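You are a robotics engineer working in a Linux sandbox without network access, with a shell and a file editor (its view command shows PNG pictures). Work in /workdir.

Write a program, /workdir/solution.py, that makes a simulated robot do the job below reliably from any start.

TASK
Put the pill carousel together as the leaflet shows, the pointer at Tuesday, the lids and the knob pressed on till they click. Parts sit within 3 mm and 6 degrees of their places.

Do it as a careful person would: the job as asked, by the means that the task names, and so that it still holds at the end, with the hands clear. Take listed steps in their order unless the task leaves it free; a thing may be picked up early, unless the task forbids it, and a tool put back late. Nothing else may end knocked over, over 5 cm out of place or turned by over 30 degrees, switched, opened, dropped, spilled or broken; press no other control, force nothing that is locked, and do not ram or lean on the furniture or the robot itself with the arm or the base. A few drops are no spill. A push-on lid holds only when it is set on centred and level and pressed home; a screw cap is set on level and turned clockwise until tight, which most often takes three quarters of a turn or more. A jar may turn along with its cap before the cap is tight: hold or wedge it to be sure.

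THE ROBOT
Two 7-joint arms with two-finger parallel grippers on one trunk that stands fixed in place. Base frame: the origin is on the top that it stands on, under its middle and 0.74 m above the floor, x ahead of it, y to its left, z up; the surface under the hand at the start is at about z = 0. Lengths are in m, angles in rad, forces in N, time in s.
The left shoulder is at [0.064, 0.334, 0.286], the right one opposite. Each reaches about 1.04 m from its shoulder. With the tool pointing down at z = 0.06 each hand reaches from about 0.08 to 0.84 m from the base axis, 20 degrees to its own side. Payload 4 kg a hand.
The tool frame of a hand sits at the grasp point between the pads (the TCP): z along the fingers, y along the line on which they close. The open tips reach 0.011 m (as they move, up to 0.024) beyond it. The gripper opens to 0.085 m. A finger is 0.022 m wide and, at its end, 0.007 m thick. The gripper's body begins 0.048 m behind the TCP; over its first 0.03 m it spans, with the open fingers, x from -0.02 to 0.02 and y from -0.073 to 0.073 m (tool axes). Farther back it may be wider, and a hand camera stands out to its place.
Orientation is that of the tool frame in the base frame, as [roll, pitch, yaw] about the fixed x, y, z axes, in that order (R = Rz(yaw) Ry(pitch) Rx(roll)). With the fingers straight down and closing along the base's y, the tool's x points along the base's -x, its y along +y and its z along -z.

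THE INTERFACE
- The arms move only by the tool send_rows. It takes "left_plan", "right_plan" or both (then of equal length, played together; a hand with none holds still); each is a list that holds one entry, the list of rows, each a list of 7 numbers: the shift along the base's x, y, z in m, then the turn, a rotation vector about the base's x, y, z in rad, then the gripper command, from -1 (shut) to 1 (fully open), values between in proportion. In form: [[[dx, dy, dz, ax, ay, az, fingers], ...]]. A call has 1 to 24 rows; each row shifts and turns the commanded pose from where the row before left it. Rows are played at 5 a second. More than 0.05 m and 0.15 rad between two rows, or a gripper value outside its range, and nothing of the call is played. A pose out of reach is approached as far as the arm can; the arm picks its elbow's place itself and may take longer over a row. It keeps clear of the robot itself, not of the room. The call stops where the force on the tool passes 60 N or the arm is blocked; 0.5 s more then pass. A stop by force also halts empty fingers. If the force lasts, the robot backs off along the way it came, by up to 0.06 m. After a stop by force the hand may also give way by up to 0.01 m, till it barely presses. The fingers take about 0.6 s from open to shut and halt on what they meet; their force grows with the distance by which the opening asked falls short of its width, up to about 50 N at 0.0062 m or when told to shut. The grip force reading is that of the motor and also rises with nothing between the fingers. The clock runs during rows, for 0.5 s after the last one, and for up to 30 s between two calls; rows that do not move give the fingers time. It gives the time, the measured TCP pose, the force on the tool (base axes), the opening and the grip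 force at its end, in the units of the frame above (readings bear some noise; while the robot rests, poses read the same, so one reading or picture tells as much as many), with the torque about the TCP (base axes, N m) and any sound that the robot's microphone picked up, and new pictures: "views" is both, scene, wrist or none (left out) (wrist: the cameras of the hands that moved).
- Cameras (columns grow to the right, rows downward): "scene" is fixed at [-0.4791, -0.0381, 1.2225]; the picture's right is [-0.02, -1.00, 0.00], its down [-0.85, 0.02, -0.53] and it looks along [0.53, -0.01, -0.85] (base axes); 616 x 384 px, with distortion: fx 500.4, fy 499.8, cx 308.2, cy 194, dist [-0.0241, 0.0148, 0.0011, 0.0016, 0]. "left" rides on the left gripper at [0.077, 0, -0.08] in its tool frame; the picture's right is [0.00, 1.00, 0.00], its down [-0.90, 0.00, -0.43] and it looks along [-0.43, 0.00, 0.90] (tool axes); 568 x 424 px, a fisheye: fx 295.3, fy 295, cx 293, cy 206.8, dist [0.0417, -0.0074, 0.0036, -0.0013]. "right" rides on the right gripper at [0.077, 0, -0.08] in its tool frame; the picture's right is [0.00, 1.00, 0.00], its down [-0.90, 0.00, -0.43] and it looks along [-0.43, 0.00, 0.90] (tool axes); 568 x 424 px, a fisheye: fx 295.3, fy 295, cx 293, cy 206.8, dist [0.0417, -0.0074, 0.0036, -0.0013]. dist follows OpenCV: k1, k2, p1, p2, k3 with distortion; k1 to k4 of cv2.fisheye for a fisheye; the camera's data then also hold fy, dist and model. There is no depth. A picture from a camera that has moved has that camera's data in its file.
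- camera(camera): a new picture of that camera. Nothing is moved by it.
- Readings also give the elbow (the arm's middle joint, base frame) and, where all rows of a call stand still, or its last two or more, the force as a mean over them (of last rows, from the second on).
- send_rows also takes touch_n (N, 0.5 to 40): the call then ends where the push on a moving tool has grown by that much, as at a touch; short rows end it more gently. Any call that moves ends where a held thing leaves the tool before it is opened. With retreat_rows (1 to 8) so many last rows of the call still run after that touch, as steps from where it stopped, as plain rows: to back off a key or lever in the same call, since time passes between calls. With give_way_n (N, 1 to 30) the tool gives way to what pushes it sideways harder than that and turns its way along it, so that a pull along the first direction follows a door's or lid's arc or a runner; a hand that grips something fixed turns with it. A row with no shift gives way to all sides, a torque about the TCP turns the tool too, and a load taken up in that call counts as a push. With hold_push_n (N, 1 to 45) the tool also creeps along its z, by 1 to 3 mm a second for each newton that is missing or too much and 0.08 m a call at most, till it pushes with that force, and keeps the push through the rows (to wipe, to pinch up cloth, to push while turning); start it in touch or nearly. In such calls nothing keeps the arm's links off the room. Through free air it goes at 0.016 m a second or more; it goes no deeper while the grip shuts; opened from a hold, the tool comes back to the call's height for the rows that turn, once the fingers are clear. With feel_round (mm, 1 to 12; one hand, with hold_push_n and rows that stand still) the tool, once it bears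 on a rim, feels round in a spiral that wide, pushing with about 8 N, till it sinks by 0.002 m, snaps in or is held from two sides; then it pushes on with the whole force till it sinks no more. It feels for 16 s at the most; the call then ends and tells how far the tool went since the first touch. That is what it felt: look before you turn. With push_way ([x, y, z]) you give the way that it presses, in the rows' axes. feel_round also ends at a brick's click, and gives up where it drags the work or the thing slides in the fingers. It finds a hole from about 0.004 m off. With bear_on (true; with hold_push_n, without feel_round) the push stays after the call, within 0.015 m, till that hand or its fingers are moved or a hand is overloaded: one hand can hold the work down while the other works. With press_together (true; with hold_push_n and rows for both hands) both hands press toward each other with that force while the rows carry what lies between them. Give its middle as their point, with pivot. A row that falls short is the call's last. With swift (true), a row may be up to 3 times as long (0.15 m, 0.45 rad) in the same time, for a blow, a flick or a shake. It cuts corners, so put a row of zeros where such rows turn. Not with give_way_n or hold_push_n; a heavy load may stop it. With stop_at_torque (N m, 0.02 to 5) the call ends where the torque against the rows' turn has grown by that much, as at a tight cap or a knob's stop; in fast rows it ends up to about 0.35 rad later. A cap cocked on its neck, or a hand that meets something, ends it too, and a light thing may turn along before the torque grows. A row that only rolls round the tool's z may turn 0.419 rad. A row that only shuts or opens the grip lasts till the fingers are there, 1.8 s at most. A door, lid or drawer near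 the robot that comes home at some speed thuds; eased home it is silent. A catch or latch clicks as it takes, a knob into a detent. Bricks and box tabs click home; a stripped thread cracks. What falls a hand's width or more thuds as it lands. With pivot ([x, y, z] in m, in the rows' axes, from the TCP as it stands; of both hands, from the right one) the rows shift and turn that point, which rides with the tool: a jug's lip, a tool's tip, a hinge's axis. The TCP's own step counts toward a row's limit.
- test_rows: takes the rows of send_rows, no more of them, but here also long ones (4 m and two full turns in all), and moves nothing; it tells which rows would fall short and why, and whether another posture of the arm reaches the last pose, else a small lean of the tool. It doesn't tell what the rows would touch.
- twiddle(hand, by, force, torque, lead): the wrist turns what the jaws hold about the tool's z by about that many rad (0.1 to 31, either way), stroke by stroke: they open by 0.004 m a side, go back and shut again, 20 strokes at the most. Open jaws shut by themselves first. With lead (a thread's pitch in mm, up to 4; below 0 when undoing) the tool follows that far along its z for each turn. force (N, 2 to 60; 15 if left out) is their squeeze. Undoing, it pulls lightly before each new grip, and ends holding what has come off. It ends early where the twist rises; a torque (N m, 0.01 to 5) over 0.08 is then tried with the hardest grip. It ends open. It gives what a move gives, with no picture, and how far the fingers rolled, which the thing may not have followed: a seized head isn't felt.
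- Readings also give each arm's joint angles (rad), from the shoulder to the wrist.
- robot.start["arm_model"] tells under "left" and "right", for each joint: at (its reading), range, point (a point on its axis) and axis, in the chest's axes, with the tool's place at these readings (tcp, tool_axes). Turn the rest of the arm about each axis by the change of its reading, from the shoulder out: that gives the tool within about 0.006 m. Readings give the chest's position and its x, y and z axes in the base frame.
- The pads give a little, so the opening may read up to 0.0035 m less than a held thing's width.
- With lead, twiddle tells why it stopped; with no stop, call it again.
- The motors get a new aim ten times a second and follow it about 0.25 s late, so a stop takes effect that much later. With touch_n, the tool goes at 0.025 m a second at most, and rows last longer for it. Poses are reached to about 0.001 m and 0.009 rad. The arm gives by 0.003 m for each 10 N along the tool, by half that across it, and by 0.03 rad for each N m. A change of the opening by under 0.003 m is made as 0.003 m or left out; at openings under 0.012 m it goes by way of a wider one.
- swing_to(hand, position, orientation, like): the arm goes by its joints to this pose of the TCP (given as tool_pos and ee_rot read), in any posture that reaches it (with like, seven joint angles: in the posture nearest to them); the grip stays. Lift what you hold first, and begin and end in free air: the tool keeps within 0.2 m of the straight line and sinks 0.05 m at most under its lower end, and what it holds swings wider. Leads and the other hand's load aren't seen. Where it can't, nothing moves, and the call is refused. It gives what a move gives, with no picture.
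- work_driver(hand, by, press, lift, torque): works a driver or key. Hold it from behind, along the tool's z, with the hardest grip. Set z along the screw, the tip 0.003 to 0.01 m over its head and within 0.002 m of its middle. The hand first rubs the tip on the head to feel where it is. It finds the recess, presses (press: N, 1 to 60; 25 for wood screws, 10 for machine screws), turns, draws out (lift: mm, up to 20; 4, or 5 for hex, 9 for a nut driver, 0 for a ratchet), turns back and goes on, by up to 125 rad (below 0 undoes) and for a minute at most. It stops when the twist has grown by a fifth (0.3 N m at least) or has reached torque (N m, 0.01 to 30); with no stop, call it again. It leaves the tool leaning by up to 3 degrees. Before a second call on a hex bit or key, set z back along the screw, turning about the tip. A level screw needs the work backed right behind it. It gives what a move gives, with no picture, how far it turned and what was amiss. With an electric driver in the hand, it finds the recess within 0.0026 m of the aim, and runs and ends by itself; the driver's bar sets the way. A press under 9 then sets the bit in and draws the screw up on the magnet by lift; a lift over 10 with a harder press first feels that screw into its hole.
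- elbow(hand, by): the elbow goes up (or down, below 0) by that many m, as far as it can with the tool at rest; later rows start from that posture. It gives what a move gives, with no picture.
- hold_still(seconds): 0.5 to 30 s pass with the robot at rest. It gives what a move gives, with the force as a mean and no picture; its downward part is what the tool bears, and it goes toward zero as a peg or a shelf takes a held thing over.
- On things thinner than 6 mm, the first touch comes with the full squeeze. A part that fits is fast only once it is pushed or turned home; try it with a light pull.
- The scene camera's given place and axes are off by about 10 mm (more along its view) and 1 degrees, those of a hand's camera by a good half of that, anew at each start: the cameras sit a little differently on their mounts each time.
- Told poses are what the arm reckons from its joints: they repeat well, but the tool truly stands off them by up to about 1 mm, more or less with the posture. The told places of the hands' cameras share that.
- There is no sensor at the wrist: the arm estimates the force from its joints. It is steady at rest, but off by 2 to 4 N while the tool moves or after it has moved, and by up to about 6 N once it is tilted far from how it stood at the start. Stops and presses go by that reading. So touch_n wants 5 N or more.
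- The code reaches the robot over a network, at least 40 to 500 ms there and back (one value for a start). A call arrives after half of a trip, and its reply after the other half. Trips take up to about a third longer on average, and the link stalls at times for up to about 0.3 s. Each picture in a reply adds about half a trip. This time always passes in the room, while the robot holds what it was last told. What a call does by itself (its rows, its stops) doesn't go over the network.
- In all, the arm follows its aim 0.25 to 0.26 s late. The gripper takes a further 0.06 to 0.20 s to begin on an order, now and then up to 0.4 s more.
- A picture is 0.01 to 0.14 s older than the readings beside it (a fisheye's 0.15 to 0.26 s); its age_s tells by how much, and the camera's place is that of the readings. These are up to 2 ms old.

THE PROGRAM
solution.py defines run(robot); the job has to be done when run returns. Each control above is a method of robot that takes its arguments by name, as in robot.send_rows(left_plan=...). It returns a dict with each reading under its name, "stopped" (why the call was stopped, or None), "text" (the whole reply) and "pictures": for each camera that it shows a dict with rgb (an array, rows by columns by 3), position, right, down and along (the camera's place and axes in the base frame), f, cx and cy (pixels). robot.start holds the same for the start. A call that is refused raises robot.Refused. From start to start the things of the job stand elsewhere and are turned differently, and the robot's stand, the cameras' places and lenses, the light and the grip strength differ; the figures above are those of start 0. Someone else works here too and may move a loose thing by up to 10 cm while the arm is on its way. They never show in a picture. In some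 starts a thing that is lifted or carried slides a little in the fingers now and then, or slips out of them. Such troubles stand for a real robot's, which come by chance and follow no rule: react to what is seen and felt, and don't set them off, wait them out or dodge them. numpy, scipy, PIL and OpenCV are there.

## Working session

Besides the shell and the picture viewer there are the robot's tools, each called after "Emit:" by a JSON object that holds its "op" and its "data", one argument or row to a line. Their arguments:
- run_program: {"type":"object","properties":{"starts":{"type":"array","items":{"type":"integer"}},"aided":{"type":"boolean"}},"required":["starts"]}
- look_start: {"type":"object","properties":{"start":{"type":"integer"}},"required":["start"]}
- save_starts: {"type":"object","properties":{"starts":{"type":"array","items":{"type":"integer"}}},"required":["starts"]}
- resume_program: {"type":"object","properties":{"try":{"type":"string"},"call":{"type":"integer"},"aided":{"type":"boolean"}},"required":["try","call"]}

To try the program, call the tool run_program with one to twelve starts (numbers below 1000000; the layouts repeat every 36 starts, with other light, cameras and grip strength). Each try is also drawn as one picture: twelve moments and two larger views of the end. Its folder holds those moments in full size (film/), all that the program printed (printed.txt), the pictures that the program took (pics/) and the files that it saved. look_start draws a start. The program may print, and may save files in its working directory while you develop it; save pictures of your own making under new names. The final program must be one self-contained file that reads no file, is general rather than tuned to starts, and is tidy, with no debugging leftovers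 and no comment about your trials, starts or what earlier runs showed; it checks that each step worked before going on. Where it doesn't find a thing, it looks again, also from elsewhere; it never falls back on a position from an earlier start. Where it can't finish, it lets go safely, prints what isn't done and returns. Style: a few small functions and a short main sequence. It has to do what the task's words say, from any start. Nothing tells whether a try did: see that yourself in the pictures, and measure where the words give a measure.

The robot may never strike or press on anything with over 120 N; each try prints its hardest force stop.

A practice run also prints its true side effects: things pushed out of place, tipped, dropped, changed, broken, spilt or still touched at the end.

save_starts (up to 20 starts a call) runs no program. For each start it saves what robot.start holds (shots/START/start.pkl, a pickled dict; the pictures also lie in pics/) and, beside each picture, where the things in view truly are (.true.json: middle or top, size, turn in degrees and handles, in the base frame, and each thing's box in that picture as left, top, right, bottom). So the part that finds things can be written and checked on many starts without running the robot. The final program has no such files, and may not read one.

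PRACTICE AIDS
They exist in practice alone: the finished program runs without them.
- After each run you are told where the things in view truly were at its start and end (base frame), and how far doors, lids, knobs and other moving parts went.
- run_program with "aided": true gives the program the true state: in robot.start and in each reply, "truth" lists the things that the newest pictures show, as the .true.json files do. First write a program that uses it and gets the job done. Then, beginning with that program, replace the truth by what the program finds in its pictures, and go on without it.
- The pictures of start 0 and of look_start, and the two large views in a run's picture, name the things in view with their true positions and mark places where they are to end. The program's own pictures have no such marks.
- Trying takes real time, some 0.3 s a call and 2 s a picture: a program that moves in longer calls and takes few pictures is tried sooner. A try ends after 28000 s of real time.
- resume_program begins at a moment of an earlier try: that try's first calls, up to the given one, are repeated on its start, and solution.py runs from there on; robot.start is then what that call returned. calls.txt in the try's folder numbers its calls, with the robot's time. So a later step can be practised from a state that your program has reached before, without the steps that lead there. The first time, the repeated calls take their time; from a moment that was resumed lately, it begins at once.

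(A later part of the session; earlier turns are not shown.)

```bash
cd /workdir; cat src/p3*
```

```text
# ------------------------------------------------------------------ what is where

SHOULDERS = {"left": np.array([0.06, 0.33, 0.286]), "right": np.array([0.06, -0.33, 0.286])}
ROBOT_SOLIDS = np.array(  # the arms' feet and the camera mast, as cylinders (x, y, radius, low, high)
    [(*at[:2], radius, low, high) for at in SHOULDERS.values()
     for radius, low, high in ((0.05, 0, 0.24), (0.075, 0.24, 0.34))]
    + [(0, 0, 0.052, 0, 0.05), (0, 0, 0.04, 0, 0.09)]
    + [(x, 0, 0.034, 0.08, 0.125) for x in (-0.09, -0.06, -0.03, 0, 0.02, 0.045)]
    + [(-0.012 - 0.107 * z, 0, 0.028, z, z + 0.2) for z in (0.12, 0.32, 0.52)])
YAWS = np.radians(np.arange(0, 360, 15))
TUMBLES = [Rotation.from_euler("xz", [(tilt, yaw) for yaw in range(first, first + span, 15)], True).as_matrix()
           for tilt, first, span in [(tilt, 0, 360) for tilt in (0, 30, 60, 120, 150, 180)] + [(90, yaw, 60) for yaw in range(0, 360, 60)]]


Grip = namedtuple("Grip", "point yaws width")


def centroid(contour):
    m = cv2.moments(contour)
    return np.array([m["m10"], m["m01"]]) / (m["m00"] + 1e-9)


def patches(view):
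    """The patches that stand out from the table: the parts that each could be, and its convex outline."""
    def cleaned(mask):
        return cv2.morphologyEx(mask.astype(np.uint8), cv2.MORPH_OPEN, np.ones((3, 3), np.uint8))

    white = cleaned(view.mask("white") & (view.smooth.min(2) > 0.85))
    free = cleaned(view.mask("table") + view.gripper == 0) > white
    labels = np.max([cleaned(view.mask(day)) * (i + 1) for i, day in enumerate(DAYS)], 0)
    for _ in range(10):
        labels = np.where(free & (labels == 0), cv2.dilate(labels, None), labels)
    groups = [(labels == i + 1, [("pot", day), ("lid", day)]) for i, day in enumerate(DAYS)]
    groups += [(white, [("knob", "white")]), (free & (labels == 0), [("column", "grey"), ("pointer", "black")])]
    taken = np.zeros_like(view.gripper)
    for mask, parts in groups:
        for contour in cv2.findContours(np.uint8(mask > taken), cv2.RETR_EXTERNAL, cv2.CHAIN_APPROX_SIMPLE)[0]:
            if 80 < cv2.contourArea(contour) < 20000:
                hull = cv2.convexHull(contour)
                if len(parts) == 2 and cv2.contourArea(contour) > 0.5 * cv2.contourArea(hull):
                    cv2.fillConvexPoly(taken, hull, 1)
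                yield parts, hull.astype(np.float32)


def shade_of(view, patch):
    """How bright a patch is against the table round it; None unless it lies on the table in full view."""
    filled = cv2.fillConvexPoly(np.zeros_like(view.gripper), patch.astype(np.int32), 1)
    around = cv2.dilate(filled, None, iterations=6) > cv2.dilate(filled, None, iterations=2)
    table, inside = around & view.table, cv2.erode(filled, None, iterations=2) > 0
    cut_off = (patch < 2).any() or (patch > view.size - 3).any() or view.gripper[around].mean() > 0.1
    if cut_off or table.sum() < 0.45 * around.sum() or not inside.any():
        return None
    return np.median(view.smooth[inside].max(1)) / np.median(view.smooth[table].max(1))


def explain(view, patch, shade, kind, colour):
    """How well this part, standing on the table, explains a patch; and its place and axes."""
    cloud, height = corners_of(shape_of(kind, colour)), KINDS[kind].height / 2
    middle = view.on_plane(centroid(patch), height)[0]
    guesses = [(0.0, cloud)]
    if kind == "pointer":
        guesses = [(yaw, cloud @ spin(yaw).T) for yaw in np.arange(0, 2 * np.pi, 0.2)]
    if kind == "column":  # its side takes on the table's colour
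        guesses.append((0.0, cloud[cloud[:, 2] > 0]))
    answers = []
    for yaw, points in guesses:
        place = middle * (1, 1, 0)
        for _ in range(4):
            model = cv2.convexHull(view.pixels(points + place).astype(np.float32))
            place = place + middle - view.on_plane(centroid(model), height)[0]
        shared = cv2.intersectConvexConvex(model, patch)[0]
        answers.append((shared / (cv2.contourArea(model) + cv2.contourArea(patch) - shared), place, yaw))
    overlap, place, yaw = max(answers, key=lambda answer: answer[0])
    odd = np.log(shade / SHADES[colour] / (0.56 if kind == "pot" else 1)) / (0.15 if kind in ("lid", "knob") else 0.3)
    return overlap - 0.05 * (max(odd, -1.2) if kind == "pot" else odd) ** 2, place, spin(yaw), (kind, colour)


def settle(part, views, masks, solids, centre, turns):
    """Fits a part to pictures from a centre and the likeliest of each group of turns: the matches, centres and axes."""
    def under(centre, axes):
        return np.concatenate([mask[view.covered_by(centre + corners @ axes.T) > 0] for view, mask in zip(views, masks)])

    def model(x, axes):
        axes = Rotation.from_rotvec(x[3:]).as_matrix() @ axes
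        return [(view, shape, axes, x[:3] - axes @ middle) for view in views]

    shape, middle, answers = shape_of(*part, "fallen"), middle_of(*part), []
    corners = corners_of(shape) - middle
    for group in turns:
        start = max(group, key=lambda axes: np.sum(under(centre, axes) - 0.5))
        x, share = fit(lambda x: model(x, start), [*centre, 0, 0, 0], np.repeat([0.006, 0.3], 3), solids, (14, 7, 4, 2.5))
        axes = model(x, start)[0][2]
        in_sight = np.mean([view.read(view.gripper, view.pixels(x[:3]), 1) == 0 for view in views]) > 0.6
        answers.append((share * np.sqrt(under(x[:3], axes).mean()) if in_sight else 0, x[:3], axes))
    return answers


def top_votes(views, kind, middle, axes, solids):
    """Above zero if the end that the z axis points to is the top: a pot's dark hollow, or the lettered face."""
    votes, radius, ring = 0.0, KINDS[kind].radius, heading(np.arange(48) * np.pi / 24) @ axes.T
    lettered = np.vstack([r * ring for r in np.arange(0.003, 0.0125, 0.0015)])
    if kind == "pointer":
        lettered = np.mgrid[0.001:0.018:0.0005, -0.003:0.003:0.0005, 0:1].reshape(3, -1).T @ axes.T
    for view, side in itertools.product(views, (1, -1)):
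        end = middle + side * axes[:, 2] * KINDS[kind].height / 2
        facing, face = side * axes[:, 2] @ unit(view.eye - end), end + lettered
        covered = hidden(face, view.eye, solids) | (view.read(view.gripper, view.pixels(face), 1) > 0)
        if facing > 0.3 and covered.mean() < 0.3:
            light = np.log(view.rgb.sum(2) + 0.05)
            rim, within = (np.median(view.read(light, view.pixels(end + (radius - r) * ring))) for r in (0.0012, 0.005))
            detail = cv2.GaussianBlur(light, (0, 0), 0.9) - cv2.GaussianBlur(light, (0, 0), 2.5)
            letters = view.read(detail, view.pixels(face[~covered])).std()
            mark = {"pot": ramp(rim - within, 0.05, 0.45), "lid": ramp(letters - (rim - within) / 4, 0.0, 0.07),
                    "pointer": ramp(letters, 0.02, 0.08)}[kind]
            log("mark", side, facing, mark, letters)
            votes += side * facing * (mark - 0.5)
    return votes


class Thing:
    """A loose part: the place of its foot, its axes, and whether it stands on the table as it should."""

    def __init__(self, *sight):
        self.votes, self.sights = {}, {}
        if sight:
            self.note(100, *sight)

    def note(self, weight, place, axes, part):
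        self.votes[part] = self.votes.get(part, 0) + weight
        if part not in self.sights or weight > 0.6 * self.sights[part][0]:
            self.sights[part] = weight, place, axes
        self.part = self.kind, self.colour = max(self.votes, key=self.votes.get)
        _, self.place, self.axes = self.sights[self.part]
        self.upright = self.axes[2, 2] > 0.999
        self.fallen = not self.upright or self.place[2] > 0.004
        self.corners = self.place + corners_of(shape_of(*self.part, "fallen")) @ self.axes.T
        self.solid = cylinder_round(self.corners)

    def measure(self, view, solids):
        """Refines its place from its outline; tells whether that was found."""
        def model(x):
            return [(view, shape, spin(x[2]) @ self.axes, self.place + x * (1, 1, 0))]

        shape = shape_of(*self.part, "standing" if self.upright else "fallen")
        turn = 0.2 if self.kind == "pointer" or abs(self.axes[2, 2]) < 0.85 else 1e-6
        reaches, enough = ((6, 4, 2.5), 0.3) if self.fallen else ((20, 10, 5, 2.5), 0.45)
        x, share = fit(model, np.zeros(3), np.array([0.008, 0.008, turn]), solids, reaches)
        log("measure", self.place, x, share, tr(*self.part))
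        if share > enough:
            self.note(max(10, self.sights[self.part][0]), model(x)[0][3], model(x)[0][2], self.part)
        return share > enough

    def gone(self, view):
        spots = self.place + 0.009 * heading(np.arange(8) * np.pi / 4) + KINDS[self.kind].height * UP
        return not self.fallen and np.linalg.norm(self.place - view.eye) < 0.55 and view.shows("table", spots).all()

    def span(self, yaw, height):
        """The middle and the width of what lies between the pads of a hand with this yaw that pinches at this height."""
        across = self.corners[self.corners[:, 2] > min(height, self.solid[4]) - 0.009] @ heading(yaw + np.pi / 2)
        return (across.min() + across.max()) / 2, np.ptp(across)

    def grips(self):
        """The points on which the pads may close, best first, each with the hand's yaws and the width there."""
        (nose, _, up), kind = self.axes.T, KINDS[self.kind]
        middle, grips = np.array([*self.solid[:2], np.mean(self.solid[3:])]), []
        if self.upright:
            along = bearing_of(nose) + np.radians([0, 20, -20, 180, 160, 200])
            return [Grip(self.place + (kind.grip + 0.008) * UP, along if self.kind == "pointer" else YAWS, 2 * kind.radius)]
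        if abs(up[2]) > 0.85 and self.kind == "pointer":
            return [Grip(self.place + up * kind.height / 2, bearing_of(nose) + np.array([0, np.pi]), 2 * kind.radius)]
        if abs(up[2]) > 0.85:
            return [Grip(middle + higher * UP, YAWS, 2 * self.solid[2]) for higher in (0, 0.004)]
        sides = bearing_of(up) + np.radians([0, 90] if abs(up[2]) < (0.6 if self.kind == "lid" else 0.25) else [0])
        for yaw, higher, aside in itertools.product(sides, (0, 0.2, 0.55), (0, 0.007, -0.007)):
            point, closing = middle + higher * (middle[2] - self.solid[3]) * UP + aside * heading(yaw), heading(yaw + np.pi / 2)
            centre, width = self.span(yaw, point[2])
            grips.append(Grip(point + (centre - point @ closing) * closing, yaw + np.array([0, np.pi]), width))
        return grips


class World:
    """The leaflet, the base (x, y, direction of Tuesday), the loose parts and those already fitted."""

    def __init__(self, leaflet=None):
        self.leaflet, self.base, self.loose, self.fitted = leaflet, None, [], []

    def seat_of(self, kind, colour):
        offset = ring_offset(colour, self.base[2]) if colour in DAYS else 0
        return np.array([*self.base[:2], KINDS[kind].seat]) + offset

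    def over_base(self, points):
        return np.linalg.norm(points[..., :2] - self.base[:2], axis=-1) < DISC_RADIUS + 0.02

    def carousel_solids(self):
        if self.base is None:
            return []
        solids = [(*self.base[:2], 0.005, 0, AXLE_TOP)]
        for kind, colour in self.fitted:
            x, y, z = self.seat_of(kind, colour)
            solids.append((x, y, KINDS[kind].radius, z, z + KINDS[kind].height))
        return solids

    def solids(self, but=()):
        solids = [*ROBOT_SOLIDS, *self.carousel_solids(), *(thing.solid for thing in self.loose if thing not in but)]
        if self.base is not None:
            solids += [(*self.base[:2], DISC_RADIUS, 0, DISC_TOP)]
            solids += [(*self.seat_of("pot", day)[:2], 0.0221, 0, RING_TOP) for day in DAYS]
        return np.array(solids)

    def leaflet_gap(self, points):
        """Distance to the leaflet on its stand, or to the walls round it."""
        x, y, z = np.moveaxis((points - self.leaflet * (1, 1, 0)) @ spin(self.leaflet[2]), -1, 0)
        front = (z * LEAFLET_BACK - x * LEAFLET_TOP) / np.hypot(LEAFLET_BACK, LEAFLET_TOP)
        stand = np.maximum(np.maximum(front, z - LEAFLET_TOP), abs(y) - LEAFLET_HALF)
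        return np.minimum(stand - 0.006, np.minimum(WALL_BEHIND_LEAFLET - x, WALL_BESIDE_LEAFLET - abs(y)))

    def gap(self, centres, radii=0.0, but=()):
        """Room between sets of spheres and all that is known."""
        x, y, radius, low, high = self.solids(but).T
        across = np.hypot(centres[..., 0, None] - x, centres[..., 1, None] - y) - radius
        along = np.maximum(low - centres[..., 2, None], centres[..., 2, None] - high)
        apart = np.hypot(np.maximum(across, 0), np.maximum(along, 0)) + np.minimum(np.maximum(across, along), 0)
        return (np.minimum(apart.min(-1), self.leaflet_gap(centres)) - radii).min(-1)

    def find(self, part):
        things = [thing for thing in self.loose if thing.part == part]
        return max(things, key=lambda thing: thing.votes[part], default=None)

    def forget(self, part):
        self.loose = [thing for thing in self.loose if thing.part != part]

    def add(self, thing):
        self.loose = [t for t in self.loose if t.colour != thing.colour or np.linalg.norm(t.place - thing.place) > 0.02] + [thing]
        return thing

    def seated(self, part):
        return Thing(self.seat_of(*part), spin(self.base[2]), part)

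    def is_home(self, thing):
        off = thing.place - self.seat_of(*thing.part)
        return thing.upright and np.hypot(*off[:2]) < 0.004 and abs(off[2]) < 0.005

    def sights(self, view):
        """The patches that lie on the table in full view: what each could be, its outline, place and shade."""
        for parts, patch in patches(view):
            spot = view.on_plane(centroid(patch), 0.01)[0]
            on_leaflet = self.leaflet_gap(np.linspace(spot, view.eye, 50)[:40]).min() < -0.004
            shade = np.linalg.norm(spot - view.eye) < 0.6 and not on_leaflet and shade_of(view, patch)
            if shade:
                yield parts, patch, spot, shade

    def note_parts(self, view):
        """Notes the parts that stand in a picture, and forgets those whose places show bare table."""
        standing, seen = [thing for thing in self.loose if not thing.fallen], []
        for parts, patch, spot, shade in self.sights(view):
            match, place, axes, part = max((explain(view, patch, shade, *part) for part in parts), key=lambda a: a[0])
            if match > 0.55 and self.gap(place[None] + 0.008 * UP, but=standing) > 0:
                same = [t for t in standing + seen if np.linalg.norm(t.place - place) < (0.045 if t.part == part else 0.022)]
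                seen.append(same[0] if same else Thing())
                seen[-1].note((match - 0.5) / np.linalg.norm(spot - view.eye) ** 2, place, axes, part)
        self.loose = list(dict.fromkeys(seen + [thing for thing in self.loose if not thing.gone(view)]))

    def strays(self, part, view):
        """The places of patches that could be this part and are no other that is known."""
        mask = self.unexplained(view, part[1])
        return [spot for parts, patch, spot, _ in self.sights(view) if part in parts
                and np.mean(mask[cv2.fillConvexPoly(np.zeros_like(view.gripper), np.int32(patch), 1) > 0] == 1) > 0.3]

    def unexplained(self, view, colour):
        """A mask of this colour, at half strength where the parts that are known account for it."""
        things = [thing for thing in self.loose if thing is self.find(thing.part)] + [*map(self.seated, self.fitted)]
        known = view.covered_by(corners_of(base_shape()[:1]) + (*self.base[:2], 0)) * np.uint8(colour == "white")
        for thing in sorted(things, key=lambda thing: -np.linalg.norm(thing.corners.mean(0) - view.eye)):
            known[view.covered_by(thing.corners) > 0] = thing.colour == colour
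        mask = cv2.medianBlur(view.mask("dim"), 7) if colour == "grey" else view.mask(colour)
        mask = cv2.morphologyEx(mask, cv2.MORPH_CLOSE, None, iterations=3)
        known |= cv2.morphologyEx(mask, cv2.MORPH_OPEN, None, iterations=32)
        return np.float32(np.where(cv2.dilate(known | view.gripper, None, iterations=3), 0.5 * (mask | view.gripper), mask))

    def at_rest(self, part, centre, axes):
        """From 0 to 1: how likely it is that a part lies so, on something and not in it."""
        corners = Thing(centre - axes @ middle_of(*part), axes, part).corners
        lowest, squarely = corners[:, 2].min(), abs(np.sin(2 * np.arccos(np.clip(axes[2, 2], -1, 1)))) < 0.3
        room = min(lowest, self.gap(corners)) if self.over_base(centre) else lowest
        at_seat = np.linalg.norm(centre - axes @ middle_of(*part) - self.seat_of(*part)) < 0.01
        clear = at_seat or self.gap(centre[None]) > 0.001
        return clear * ramp(room, 0.016, 0.005) * ramp(lowest, -0.012, -0.002) * (1 if squarely else 0.9)

    def find_fallen(self, part, views, spot):
        """Seeks a part that may lie any way up round a spot, in pictures from several sides: the match and the thing."""
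        masks = [self.unexplained(view, part[1]) for view in views]
        solids = [solid for solid in self.solids() if solid[4] > RING_TOP]
        grid = np.mgrid[-0.15:0.15:0.005, -0.15:0.15:0.005, 0.005:0.085:0.005].reshape(3, -1).T + (*spot[:2], 0)
        grid = grid[(self.gap(grid[:, None]) > 0) & (self.over_base(grid) | (grid[:, 2] < 0.027))]
        blobs = [cv2.GaussianBlur(mask, (0, 0), 9) - 0.7 * cv2.GaussianBlur(mask, (0, 0), 30) for mask in masks]
        votes = sum(view.read(blob, view.pixels(grid)) for view, blob in zip(views, blobs))
        found = settle(part, views, masks, solids, self.seat_of(*part) + middle_of(*part), [[np.eye(3)]])
        for _ in range(4 if len(grid) else 0):
            place = grid[votes.argmax()]
            votes[np.linalg.norm(grid - place, axis=1) < 0.03] = -1
            found += settle(part, views, masks, solids, place, TUMBLES)
        found = [(match * self.at_rest(part, centre, axes), centre, axes) for match, centre, axes in found]
        log("fallen", [(round(float(f[0]), 2), round(np.degrees(np.arccos(f[2][2, 2])))) for f in sorted(found, key=lambda f: -f[0])[:4]], tr(*part))
        match, centre, axes = max(found, key=lambda answer: answer[0])
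        if part[0] != "knob" and (axes[2, 2] if part[0] == "column" else top_votes(views, part[0], centre, axes, solids)) < 0:
            axes = axes * (1, -1, -1)
        if abs(axes[2, 2]) > 0.975:
            axes = spin(bearing_of(axes[:, 0])) * (1, np.sign(axes[2, 2]), np.sign(axes[2, 2]))
        place = centre - axes @ middle_of(*part)
        levels = np.array([0, DISC_TOP, RING_TOP, KINDS[part[0]].seat, 0.058, 0.062])
        if axes[2, 2] > 0.999 and abs(levels - place[2]).min() < 0.005:
            place[2] = levels[abs(levels - place[2]).argmin()]
        log("located", match, centre, axes[:, 2])
        return match, Thing(place, axes, part)

    def pointer_turn(self, view):
        """How far from Tuesday a picture shows the fitted pointer to be turned; None if it does not show."""
        shape, seat = shape_of("pointer", "black"), self.seat_of("pointer", "black")
        fits = [fit(lambda x: [(view, shape, spin(self.base[2] + x[2]), seat + x * (1, 1, 0))], [0, 0, turn],
                    np.array([0.001, 0.001, 0.15]), self.carousel_solids(), (8, 4, 2.5)) for turn in YAWS]
        x, share = max(fits, key=lambda answer: answer[1])
        log("pointer", x, share, sorted(round(float(f[1]), 2) for f in fits)[-5:], tr("pointer", "black"), tr("base", "carousel"))
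        return wrap(x[2]) if share > 0.55 else None

    def guess_base(self, view):
        """The rough place and turn of the base, from its white rim and its coloured rings; or None."""
        grid = np.stack(np.meshgrid(np.arange(0.08, 0.56, 0.008), np.arange(-0.3, 0.36, 0.008), DISC_TOP), -1)
        grid, out = grid.reshape(-1, 1, 3), heading(np.arange(24) * np.pi / 12)
        votes = (view.shows("white", grid + 0.102 * out) & view.shows("table", grid + 0.122 * out)).sum(1)
        middle, yaws = grid[votes == votes.max()].mean((0, 1)), np.radians(np.arange(0, 360, 3))
        walls = np.vstack([radius * out + 0.01 * UP for radius in (0.018, 0.021)])
        hits = sum(view.shows(day, middle + ring_offset(day, yaws)[:, None] + walls).mean(1) for day in DAYS)
        return np.array([*middle[:2], yaws[hits.argmax()]]) if votes.max() >= 10 and hits.max() > 0.7 else None

    def note_base(self, view, held=()):
        """Measures the base where it was, or else where it seems to be now; tells whether it was found."""
        shape, known = base_shape(self.fitted), self.base
        for afresh in (False, True):
            self.base = self.guess_base(view) if afresh else known
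            if self.base is not None:
                x, share = fit(lambda x: [(view, shape, spin(x[3]), x[:3])], np.insert(self.base, 2, 0),
                               np.array([0.005, 0.005, 0.002, 0.05]), [*self.carousel_solids(), *held],
                               (16, 8, 4, 2.5) if afresh else (8, 4, 2.5))
                log("base", x, share)
                if share > 0.45:
                    self.base = x[[0, 1, 3]]
                    return True
        self.base = known
        return False
```

```bash
cd /workdir; cat src/p4*
```

```text
# ------------------------------------------------------------------ moving
# A pose is (x, y, z, yaw, tilt): yaw is the side that the camera is on, and tilt swings the fingers toward it.

WRIST, CAMERA = 0.31, np.array([0.077, 0.0, -0.08])
ROW_SHIFT, ROW_TURN = 0.044, 0.13
MAST_BEARING = 1.95


class Trouble(Exception):
    """A step did not work out."""


def tool_axes(poses):
    return spin(poses[..., 3], -poses[..., 4]) * (1, -1, -1)


def poses_at(point, in_tool, yaws, tilts):
    """The poses, for all these yaws and tilts, that bring a point given in the tool frame to this point."""
    yaws, tilts = (a.ravel() for a in np.meshgrid(yaws, tilts))
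    poses = np.c_[np.zeros((len(yaws), 3)), yaws, tilts]
    poses[:, :3] = point - tool_axes(poses) @ in_tool
    return poses


def shifted(pose, shift):
    return np.concatenate([pose[..., :3] + shift, pose[..., 3:]], -1)


def backed(pose, distance):
    return shifted(pose, -distance * tool_axes(pose)[..., 2])


def line(*stops):
    """A path of straight stretches through these poses."""
    return np.vstack([stops[0], *(np.linspace(a, [*b[:3], a[3] + wrap(b[3] - a[3]), b[4]], 12)
                                  for a, b in zip(stops, stops[1:]))])


def paced(path, shift=ROW_SHIFT, most=999):
    """Poses along a path, about as far apart as a row may go."""
    path = np.c_[path[:, :3], np.unwrap(path[:, 3]), path[:, 4]]
    steps = np.diff(path, axis=0)
    cost = np.maximum(np.linalg.norm(steps[:, :3], axis=1) / shift, np.linalg.norm(steps[:, 3:], axis=1) / ROW_TURN)
    cost = np.r_[0, np.cumsum(cost + 1e-6)]
    marks = np.linspace(0, cost[-1], min(int(np.ceil(cost[-1])), most) + 1)[1:]
    return np.stack([np.interp(marks, cost, column) for column in path.T], 1)


def split(row):
    """A row in as many equal pieces as the limits on a row call for."""
    count = int(max(np.linalg.norm(row[:3]) / 0.049, np.linalg.norm(row[3:6]) / 0.148)) + 1
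    return [[step / count for step in row[:6]] + row[6:]] * count


def hand_spheres(opening):
    """The fingers, gripper, camera and wrist as spheres (x, y, z, radius) in the tool frame."""
    tip, pad = tip_reach(opening), opening / 2
    finger = [(x, pad + 0.004, tip - 0.004, 0.004) for x in (-0.007, 0, 0.007)]
    finger += [(x, pad + 0.006, tip - z, 0.006) for x in (-0.005, 0.005) for z in (0.012, 0.022)]
    finger += [(0, pad + 0.011, tip - 0.035, 0.011), (0, pad + 0.016, tip - 0.055, 0.019), (0, 0.045, -0.07, 0.028)]
    body = [(0, 0, -0.075, 0.028), (0, 0, -0.12, 0.045), (0.08, 0, -0.095, 0.03), (0.045, 0, -0.12, 0.03),
            (0, 0, -0.18, 0.062), (0, 0, -0.25, 0.048), (0, 0, -WRIST, 0.055)]
    return np.array(finger + [(x, -y, z, r) for x, y, z, r in finger] + body)


class Hand:
    """One arm with its gripper and camera. All hands share the newest reply of the robot."""

    def __init__(self, name, robot, replies, world):
        self.name, self.robot, self.replies, self.world = name, robot, replies, world
        self.side, self.shoulder = (1 if name == "left" else -1), SHOULDERS[name]
        self.opening, self.load, self.parked, self.raised, self.clicked = 0.085, None, False, False, False
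        self.mount, self.tint = np.zeros(6), None

    def reading(self, what):
        return np.array(self.replies[-1][f"{self.name}_{what}"])

    def frame(self):
        return self.reading("tool_pos"), Rotation.from_euler("xyz", self.reading("ee_rot")).as_matrix()

    def pose(self):
        tcp, axes = self.frame()
        yaw = np.arctan2(axes[0, 1], -axes[1, 1])
        return np.array([*tcp, yaw, np.arctan2(axes[:, 2] @ heading(yaw), -axes[2, 2])])

    def view(self):
        view = View(self.replies[-1]["pictures"][self.name], self.tint, self.mount)
        view.hide_gripper(*self.frame(), self.reading("width"))
        self.tint = view.tint
        return view

    def look(self):
        self.send(still=2, views="wrist")
        return self.view()

    def polar(self, poses):
        """Bearing and distance of the wrist from the shoulder, height, yaw against that bearing, and tilt."""
        x, y, _ = np.moveaxis(backed(poses, WRIST)[..., :3] - self.shoulder, -1, 0)
        bearing = np.arctan2(y, x)
        return np.stack([bearing, np.hypot(x, y), poses[..., 2], wrap(poses[..., 3] - bearing), poses[..., 4]], -1)

    def unpolar(self, polar):
        bearing, distance, height, twist, tilt = np.moveaxis(polar, -1, 0)
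        yaw = bearing + twist
        at = self.shoulder + distance[..., None] * heading(bearing) + WRIST * np.sin(tilt)[..., None] * heading(yaw)
        return np.stack([at[..., 0], at[..., 1], height, yaw, tilt], -1)

    def reaches(self, poses):
        stretch = np.linalg.norm(backed(poses, WRIST)[..., :3] - self.shoulder, axis=-1)
        bearing, distance, _, twist, _ = np.moveaxis(self.polar(poses), -1, 0)
        return (stretch > 0.262) & (stretch < 0.69) & (distance > 0.19) & (abs(twist) < 2.8) & (abs(bearing) < 2.85)

    def elbows(self, poses):
        """Roughly where the elbow is in these poses."""
        bearing, distance, height, twist, tilt = self.polar(poses).T
        ahead = 0.77 * distance - 0.57 * (height + WRIST * np.cos(tilt)) + 0.12
        aside = -0.35 * np.sin(tilt) * np.sin(twist)
        return self.shoulder + ahead[:, None] * heading(bearing) + aside[:, None] * heading(bearing + np.pi / 2) + 0.35 * UP

    def spheres(self, opening=None, loaded=True):
        spheres = hand_spheres(self.opening if opening is None else opening)
        if loaded and self.load is not None:
            spheres = np.vstack([spheres, np.insert(self.load.corners()[::4], 3, 0, axis=1)])
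        return spheres

    def gap(self, poses, opening=None, but=(), loaded=True):
        """Room round the hand, its load and the elbow in each of these poses."""
        spheres = self.spheres(opening, loaded)
        centres = poses[:, None, :3] + spheres[:, :3] @ tool_axes(poses).transpose(0, 2, 1)
        bulky = spheres[:, 3] > 0.018
        over_table = (centres[:, bulky, 2] - spheres[bulky, 3]).min(1)
        from_walls = self.world.leaflet_gap(self.elbows(poses)) - 0.11
        return np.min([self.world.gap(centres, spheres[:, 3], but), over_table, from_walls], 0)

    def route(self, goal, height, bulge):
        """A path that rises to a height, swings round the shoulder with a bulge to one side, and comes down."""
        start = self.pose()
        tops = np.array([start, goal])
        tops[:, 2] = np.maximum(tops[:, 2], height)
        first, last = self.polar(tops)
        last_joint = -self.side * self.reading("joint angles")[6]
        first[3] = last_joint + wrap(first[3] - last_joint)
        stops = [first, last]
        if (self.side * first[0] < -MAST_BEARING) != (self.side * last[0] < -MAST_BEARING):  # pass it drawn in
            stops[1:1] = [np.array([bearing, 0.22, z, twist, 0]) for bearing, _, z, twist, _ in stops]
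        swing = self.unpolar(np.vstack([np.linspace(a, b, 60 // (len(stops) - 1)) for a, b in zip(stops, stops[1:])]))
        aside = bulge * np.sin(np.linspace(0, np.pi, 60))[:, None] * heading(bearing_of(goal - start) + np.pi / 2)
        swing = shifted(swing, aside)
        return np.vstack([line(start, tops[0]), swing, line(tops[1], goal)]), not bulge or self.reaches(swing).all()

    def routes(self, goal):
        """The best clear paths to a pose: low ones, and with a load those that skirt the carousel."""
        def cost(path):
            steps = np.linalg.norm(np.diff(path[:, :3], axis=0), axis=1)
            return steps.sum() + 4 * path[:, 2].max() + (4 * steps[self.world.over_base(path[1:])].sum() if self.load else 0)

        ends = np.array([self.pose(), goal])
        needed = min(0.012, self.gap(ends).min() - 0.003)
        heights = np.unique(np.maximum((0, 0.11, 0.135, 0.17, 0.23, 0.34), ends[:, 2].min()))
        ways = itertools.product(heights, (0, 0.07, -0.07, 0.14, -0.14) if self.load else (0,))
        paths = sorted((path for path, fine in (self.route(goal, *way) for way in ways) if fine), key=cost)
        return itertools.islice((path for path in paths if self.gap(path).min() > needed), 4)

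    def rows(self, poses):
        tcp, axes = self.frame()
        frames = np.concatenate([axes[None], tool_axes(poses)])
        turns = Rotation.from_matrix(frames[1:] @ frames[:-1].transpose(0, 2, 1)).as_rotvec()
        shifts = np.diff(np.vstack([tcp, poses[:, :3]]), axis=0)
        return [[*row, self.finger_order()] for row in np.c_[shifts, turns].tolist()]

    def finger_order(self):
        return float(np.clip(2 * self.opening / 0.085 - 1, -1, 1))

    def can_follow(self, path):
        reply = self.robot.test_rows(**{f"{self.name}_plan": [self.rows(paced(path, most=24))]})
        log("test", reply["text"][:200])
        return "fall short" not in reply["text"]

    def send(self, rows=(), still=0, **options):
        rows = [piece for row in rows for piece in split(row)] + [[0.0] * 6 + [self.finger_order()]] * still
        views = options.pop("views", "none")
        while rows:
            plan, rows = rows[:24], rows[24:]
            reply = self.robot.send_rows(**{f"{self.name}_plan": [plan]}, views="none" if rows else views, **options)
            self.replies[:] = [reply]
            self.clicked |= bool(re.search("heard:.*(snap|click)", reply["text"]))
            if reply["stopped"]:
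                break
        return self.replies[-1]

    def follow(self, path, shift=ROW_SHIFT, **options):
        """Moves along a path that should be free: gently with a load, and in pieces while the elbow is near a wall."""
        poses, self.parked = paced(path, min(shift, 0.025) if self.load else shift), False
        while len(poses):
            count = int(max((self.world.leaflet_gap(self.reading("elbow")) - 0.1) / 0.015, 5))
            piece, poses, self.raised = poses[:count], poses[count:], False
            reply = self.send(self.rows(piece), **options)
            if reply["stopped"] or np.linalg.norm(self.reading("tool_pos") - piece[-1, :3]) > 0.02:
                log("off", 1000 * (self.reading("tool_pos") - piece[-1, :3]))
                raise Trouble(f"the {self.name} hand did not get there: {reply['stopped'] or 'out of reach'}")
            if len(poses):
                self.raise_elbow()

    def move(self, *poses, **options):
        self.follow(line(self.pose(), *poses), **options)

    def line_up(self, pose):
        """Comes down to a pose in steps that trim away what the joints' friction leaves."""
        for step, height in enumerate((0.009, 0.005, 0.003, 0.001, 0.0)):
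            self.move(shifted(pose, height * UP), still=1)
            if step and np.linalg.norm(self.reading("tool_pos")[:2] - pose[:2]) < 0.0004:
                break
        log("lined up", step, 1000 * (self.reading("tool_pos") - pose[:3]))

    def lower(self, height):
        """Goes straight down until the tool touches; tells how far over the given height that was."""
        way = self.reading("tool_pos")[2] - height + 0.005
        count = int(way / 0.003) + 1
        self.send([[0.0, 0.0, float(-way / count), 0.0, 0.0, 0.0, self.finger_order()]] * count, touch_n=7)
        return self.reading("tool_pos")[2] - height

    def push(self, force, **options):
        self.send(still=4, hold_push_n=force, push_way=[0.0, 0.0, -1.0], **options)
        return self.reading("tool_pos")[2]

    def raise_elbow(self):
        """Brings an elbow that has swung out sideways back over the line from shoulder to wrist."""
        aside = (self.reading("elbow") - self.shoulder) @ heading(self.polar(self.pose())[0] + np.pi / 2)
        if abs(aside) > 0.06 and not self.raised:
            self.replies[:] = [self.robot.elbow(hand=self.name, by=0.2)]
            log("elbow", aside, (self.reading("elbow") - self.shoulder) @ heading(self.polar(self.pose())[0] + np.pi / 2), self.world.leaflet_gap(self.reading("elbow")))
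        self.raised = True

    def straighten(self):
        """Raises the elbow, and swings an arm whose shoulder has wound up back to its plain posture, high in the air."""
        self.raise_elbow()
        joints, plain = self.reading("joint angles"), -self.side * self.polar(self.pose())[0]
        if abs(joints[0] - plain) > 2:
            top = shifted(self.pose(), max(0.3 - self.pose()[2], 0) * UP)
            self.send(self.rows(paced(line(self.pose(), top))))
            self.replies[:] = [self.robot.swing_to(
                hand=self.name, position=self.reading("tool_pos").tolist(), orientation=self.reading("ee_rot").tolist(),
                like=[float(angle) for angle in (plain, 0.2, 0, joints[3], 0, joints[5], joints[6])])]
            log("swing", joints, self.reading("joint angles"), self.reading("elbow"))

    def set_fingers(self, opening):
        self.opening = opening
        self.send(still=3)

    def grip(self, width, doubt):
        """Closes the fingers step by step; tells whether they hold something of about this width."""
        for squeeze in np.arange(0.004, doubt + 0.005, 0.004):
            self.set_fingers(max(width - squeeze, 0))
            if self.holds():
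                return abs(self.reading("width") - width) < doubt
        return False

    def let_go(self, back):
        self.set_fingers(max(self.opening, self.reading("width") - 0.003) + 0.012)
        self.load = None
        self.move(backed(self.pose(), back), shift=0.03)

    def holds(self):
        return self.reading("gripper_force") > 5 and 0.0005 < self.reading("width") - self.opening < 0.009
```

```bash
cd /workdir; sed -n 1,270p src/p5.py
```

```text
# ------------------------------------------------------------------ the job

FIRST_LOOKS = {"left": [(0.42, 0.36), (0.18, 0.2)], "right": [(0.42, -0.3), (0.16, -0.17)]}
MORE_LOOKS = [(0.3, 0.03), (0.2, 0.5), (0.5, 0.5), (0.02, 0.17), (0.42, 0.03), (0.2, -0.5), (0.45, -0.5), (0.62, -0.3),
              (0.02, -0.17), (-0.1, -0.05), (-0.1, 0.05), (0.6, 0.33), (0.0, 0.48), (0.0, -0.48)]
ALL_LOOKS = MORE_LOOKS + FIRST_LOOKS["left"] + FIRST_LOOKS["right"]
STEPS = ([("column", "grey")] + [(kind, day) for kind in ("pot", "lid") for day in LEAFLET_ORDER]
         + [("pointer", "black"), ("knob", "white")])
TILTS, PUT_DOWN_TILTS = (0, 0.3, -0.3, 0.55, -0.55, 0.8, 1.05, 1.3), (-0.55, 1.05)
HOVER = 0.07
NEAR_FIELD_DEPTH = 0.001  # a held part looks this much higher than it is against the base

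Option = namedtuple("Option", "cost hand pose then width", defaults=[0])  # then: the poses that are to follow


class Load:
    """A part in the fingers, with its foot and axes in the tool frame; exact if it was taken upright."""

    def __init__(self, thing, tcp, axes):
        self.part = self.kind, self.colour = thing.part
        self.exact, self.foot, self.axes = thing.upright, (thing.place - tcp) @ axes, axes.T @ thing.axes
        across = self.corners()[:, 1]
        self.foot[1] = 0 if self.exact else self.foot[1] - (across.min() + across.max()) / 2
        self.tilt = upright_tilt(self.axes[:, 2])

    def corners(self):
        return self.foot + corners_of(shape_of(*self.part, "fallen")) @ self.axes.T

    def nose(self):
        """Where it points, from the hand's yaw, when it is held upright."""
        return bearing_of(tool_axes(np.array([0, 0, 0, 0, self.tilt])) @ self.axes[:, 0])

    def thing(self, tcp, axes):
        return Thing(tcp + axes @ self.foot, axes @ self.axes, self.part)

    def measure(self, view, tcp, axes):
        """Refines how it sits in the fingers; tells whether that is still about as it was taken."""
        thing, shape = self.thing(tcp, axes), shape_of(*self.part, "held")
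        x, share = fit(lambda x: [(view, shape, spin(x[2]) @ thing.axes, thing.place + x * (1, 1, 0))], np.zeros(3),
                       np.array([0.002, 0.002, 0.1 if self.kind == "pointer" else 1e-6]), reaches=(12, 6, 3, 2.5))
        sight = view.eye - thing.place - KINDS[self.kind].height * UP
        shift = (x + NEAR_FIELD_DEPTH * sight / sight[2]) * (1, 1, 0)
        log("load", 1000 * self.foot, 1000 * shift @ spin(bearing_of(sight)), x[2], share, true_load(self, tcp, axes))
        self.exact = share > 0.3 and np.linalg.norm(shift) < 0.0025 + 0.001 * np.hypot(*sight[:2]) / sight[2]
        if self.exact:
            self.foot, self.axes = self.foot + 0.8 * shift @ axes, self.axes @ spin(x[2])
        return self.exact


def upright_tilt(up):
    """The hand's tilt at which a held part is upright, from the part's z axis in the tool frame."""
    return np.arctan2(up[..., 0], -up[..., 2])


def lean_left(thing, poses):
    """How far from upright a part that is taken in these poses can be put down again."""
    up = thing.axes[:, 2] @ tool_axes(poses)
    beyond = upright_tilt(up) - np.clip(upright_tilt(up), *PUT_DOWN_TILTS)
    return np.arccos(np.clip(np.cos(beyond) * np.hypot(up[:, 0], up[:, 2]), -1, 1))


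def grasps(thing, grip, tilt):
    """Poses in which the pads pinch a part, higher up if the tips need that to stay over its foot."""
    height = max(grip.point[2], thing.solid[3] + 0.002 + 0.011 * abs(np.sin(tilt)) + 0.008 * np.cos(tilt))
    return poses_at(np.array([*grip.point[:2], height]), (tip_reach(grip.width) - 0.008) * UP, grip.yaws, tilt)


def carry_heights(kind):
    return [height for height in (0.058, 0.074, 0.096) if height > KINDS[kind].mouth + 0.013]


def opening_for(thing, width):
    return width + (0.01 if thing.solid[3] > 0.008 else 0.016)


class Job:
    def __init__(self, robot):
        self.robot, self.replies, self.world = robot, [robot.start], World()
        self.hands = [Hand(name, robot, self.replies, self.world) for name in SHOULDERS]
        self.views = [hand.view() for hand in self.hands] + [View(robot.start["pictures"]["scene"])]
        self.world.leaflet = find_leaflet(self.views)
        self.failures, self.dice, self.last_place = 0, np.random.default_rng(0), None

    # ---- getting about

    def park(self, hand):
        hand.straighten()
        twist = np.clip(hand.polar(hand.pose())[3], -1.6, 1.6)
        places = ((0.7, 0.3), (0.3, 0.28), (0.7, 0.22), (-0.2, 0.28), (0.2, 0.21), (-0.6, 0.28), (1.6, 0.25))
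        spots = hand.unpolar(np.array([(hand.side * bearing, distance, 0.31, turn, 0)
                                       for bearing, distance in places for turn in (twist, np.copysign(2.4, twist))]))
        for spot in spots[hand.gap(spots) > 0.015]:
            for path in hand.routes(spot):
                if hand.can_follow(path):
                    hand.follow(path)
                    hand.parked = True
                    return
        raise Trouble(f"the {hand.name} hand cannot get out of the way")

    def go(self, options):
        """Moves to the cheapest of these options that the arm can reach, and returns it."""
        for option in sorted(options, key=lambda option: option.cost)[:40]:
            hand = option.hand
            for other in self.hands:
                if other is not hand and not other.parked:
                    self.park(other)
            hand.straighten()
            for path in hand.routes(option.pose):
                if hand.can_follow(np.vstack([path, line(option.pose, *option.then)])):
                    log("go", hand.name, option.cost, option.pose, path[:, 2].max())
                    hand.follow(path)
                    return option
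        raise Trouble("there is no way to it")

    def effort(self, hand, poses):
        """A cost for the way to these poses and for awkward postures there; varied after failures."""
        now, there = hand.polar(hand.pose()), hand.polar(poses)
        stretch = np.linalg.norm(backed(poses, WRIST)[:, :3] - hand.shoulder, axis=1)
        awkward = 0.5 * ramp(abs(there[:, 3]), 2.2, 2.8) + 0.4 * ramp(stretch, 0.3, 0.262) + 0.6 * ramp(stretch, 0.55, 0.69)
        awkward += 1.5 * (np.sin(there[:, 3]) * np.sin(there[:, 4])) ** 2
        variety = np.clip(self.failures - 1, 0, 2) * self.dice.random(len(poses))
        return 0.1 * abs(there - now)[:, [0, 3]].sum(1) + 0.2 * hand.parked + awkward + variety

    def options(self, hand, poses, costs, room):
        """Options for those of the poses that a hand reaches with this much room."""
        fine = hand.reaches(poses) & (hand.gap(poses) > room)
        return [Option(cost, hand, pose, []) for cost, pose in zip(costs[fine], poses[fine])]

    # ---- looking

    def picture_of(self, spot, hands=None, distance=0.38, side=UP, unlike=()):
        """Takes a picture of what lies round a spot: from about this side, or from another than some earlier views."""
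        spot, options = np.array([*spot[:2], 0.01]), []
        if self.world.leaflet_gap(spot) < -0.04:
            raise Trouble("that spot is out of sight")
        poses = poses_at(spot, CAMERA + distance * np.array([-0.2, 0, 0.98]), YAWS, (0.2, 0, 0.45, -0.25, -0.5, 0.8))
        eyes = poses[:, :3] + tool_axes(poses) @ CAMERA
        cost = 2.0 * (self.world.gap(np.linspace(spot, eyes, 20, axis=1)[:, 4:]) < 0.005)
        apart = [np.linalg.norm(unit(eyes - spot) - unit(view.eye - spot), axis=1) for view in unlike]
        cost += -5 * np.min(apart, 0) if unlike else 2 * np.linalg.norm(unit(eyes - spot) - side, axis=1)
        for hand in hands or self.hands:
            options += self.options(hand, poses, cost + self.effort(hand, poses), 0.02)
        return self.go(options).hand.look()

    def look_at(self, spot, hands=None):
        view = self.picture_of(spot, hands)
        if self.world.base is None or self.world.over_base(np.array(spot)):
            self.world.note_base(view)
        self.world.note_parts(view)
        self.views.append(view)

    def search(self, found, spots, hands=None):
        for spot in spots:
            if found():
                break
            with contextlib.suppress(Trouble):
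                self.look_at(spot, hands)
        return found()

    def calibrate(self, hand):
        """Finds how a camera sits on its mount, from pictures of the base with the hand turned several ways."""
        views, world = [], self.world
        way = 1 if hand.polar(hand.pose())[3] < 0 else -1
        for twist, aim in 2 * [(-2.2, (0.04, 0.04, 0.19)), (-0.75, (0.0, -0.035, 0.125)),
                               (0.75, (0.03, 0.035, 0.125)), (2.2, (0.01, -0.04, 0.19))]:
            poses = np.vstack([poses_at(np.array([*world.base[:2], up]), aim, YAWS, 0.0) for up in (0, 0.05, 0.11)])
            self.go(self.options(hand, poses, 2 * abs(hand.polar(poses)[:, 3] - way * twist) + 8 * poses[:, 2], 0.015))
            views.append(hand.look())
            guess = world.guess_base(views[-1])
            if guess is not None and np.linalg.norm(guess[:2] - world.base[:2]) > 0.025:
                world.base, views = guess, views[-1:]
            if len(views) == 4:
                break
        shape = base_shape()
        x, share = fit(lambda x: [(copy.copy(v).remount(x[:6]), shape, spin(x[8]), x[6:] * (1, 1, 0)) for v in views],
                       [*hand.mount, *world.base], np.array([0.005] * 3 + [0.008] * 3 + [0.01, 0.01, 0.1]),
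                       world.carousel_solids(), (24, 12, 6, 3, 2.5))
        log("calibrate", hand.name, x, share, tr("base", "carousel"))
        if share > 0.7:
            hand.mount, world.base = x[:6], x[6:]
        return share > 0.7

    def survey(self):
        """Finds the base, calibrates both cameras on it and notes where the parts are."""
        world = self.world
        for hand in self.hands:
            if not self.search(lambda: world.base is not None, ALL_LOOKS, [hand]):
                raise Trouble("the base is nowhere to be seen")
            for self.failures in range(5):
                with contextlib.suppress(Trouble):
                    if self.calibrate(hand):
                        break
                    self.look_at(world.base[:2], [hand])
            else:
                raise Trouble("the base cannot be measured")
            world.loose = [] if hand is self.hands[0] else world.loose
            self.search(lambda: False, FIRST_LOOKS[hand.name], [hand])
        self.search(lambda: all(map(world.find, STEPS)), MORE_LOOKS)
        world.leaflet = find_leaflet(self.views)

    def locate(self, part, spot):
        """Looks for a part round a spot from four sides, and again if it lies far from there: the match and the thing."""
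        for _ in range(2):
            views = []
            for _ in range(4):
                with contextlib.suppress(Trouble):
                    views.append(self.picture_of(spot, distance=0.24, unlike=views))
            if len(views) < 2:
                return 0, None
            if self.world.over_base(spot):
                self.world.note_base(views[0])
            dump("locate", self, part, spot, len(views))
            match, thing = self.world.find_fallen(part, views, spot)
            if match < 0.3 or np.linalg.norm(thing.place[:2] - spot[:2]) < 0.06:
                break
            spot = thing.place
        return match, thing

    def seek(self, part):
        """Finds a part that may lie any way up, from where it was last known; the poorer the match, the longer it looks."""
        near = self.last_place[:2]
        best = self.locate(part, near)
        for count, spot in enumerate([near, *sorted(ALL_LOOKS, key=lambda spot: np.linalg.norm(spot - near))]):
            if best[0] > max(0.55 - 0.04 * count, 0.3):
                return self.world.add(best[1])
            with contextlib.suppress(Trouble):
                for place in self.world.strays(part, self.picture_of(spot)):
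                    best = max(best, self.locate(part, place), key=lambda found: found[0]) if best[0] < 0.55 else best
        self.failures += 4
        raise Trouble("it is nowhere to be seen")

    # ---- taking

    def seat_options(self, hand, part, tilt, yaws=YAWS):
        """Ways for a hand that holds a part at this tilt to a pose from which the camera sees both it and its seat."""
        kind, seated, options = KINDS[part[0]], self.world.seated(part), []
        poses = grasps(seated, seated.grips()[0]._replace(yaws=yaws), tilt)
        opening, but = 2 * kind.radius + 0.008, [thing for thing in self.world.loose if thing.part == part]
        gap = hand.gap(poses, opening, but, loaded=False)
        fine = hand.reaches(poses) & (gap > 0.001) & (abs(tilt) < 0.6)
        costs = self.effort(hand, poses) + 2 * ramp(gap, 0.014, 0.002)
        for height, back in itertools.product(carry_heights(part[0]), (0.035, -0.01) if fine.any() else ()):
            above = shifted(poses, (height - kind.seat) * UP)
            looks = shifted(above, -back * heading(poses[:, 3]))
            room = np.min([hand.gap(at, opening, but) for at in (looks, (looks + above) / 2, above)], 0)
            good = fine & hand.reaches(looks) & (room > 0.008)
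            options += [Option(costs[i] + 10 * height + (back < 0), hand, looks[i], [above[i], poses[i]])
                        for i in np.flatnonzero(good)]
        return options

    def grasp_options(self, thing, hands, tilts):
        """Ways to take a part: best with room to spare, and so that it can go straight to its seat or be stood up."""
        options, turn = [], self.world.base[2] - bearing_of(thing.axes[:, 0])
        room = 0.002 - 0.002 * thing.fallen * np.clip(self.failures - 2, 0, 3)
        grips = thing.grips()
        for grip, hand, tilt in itertools.product(grips, hands, tilts):
            poses, opening = grasps(thing, grip, tilt), opening_for(thing, grip.width)
            gap = np.min([hand.gap(backed(poses, d), opening, [thing]) for d in (0, 0.02, 0.045, HOVER)], 0)
            cost = self.effort(hand, poses) + 3 * ramp(gap, 0.012, 0.0) + 2 * abs(tilt)
            if not thing.upright:
                cost += 8 * lean_left(thing, poses) + 60 * np.linalg.norm(grip.point - grips[0].point)
            else:
                at_seat = grip.yaws[:, None] + turn if thing.kind == "pointer" else [YAWS]
                cost += [0 if self.seat_options(hand, thing.part, tilt, yaws) else 3 for yaws in at_seat]
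            fine = hand.reaches(poses) & (gap > room)
            options += [Option(c, hand, backed(pose, HOVER), [pose], grip.width) for c, pose in zip(cost[fine], poses[fine])]
        return options
```

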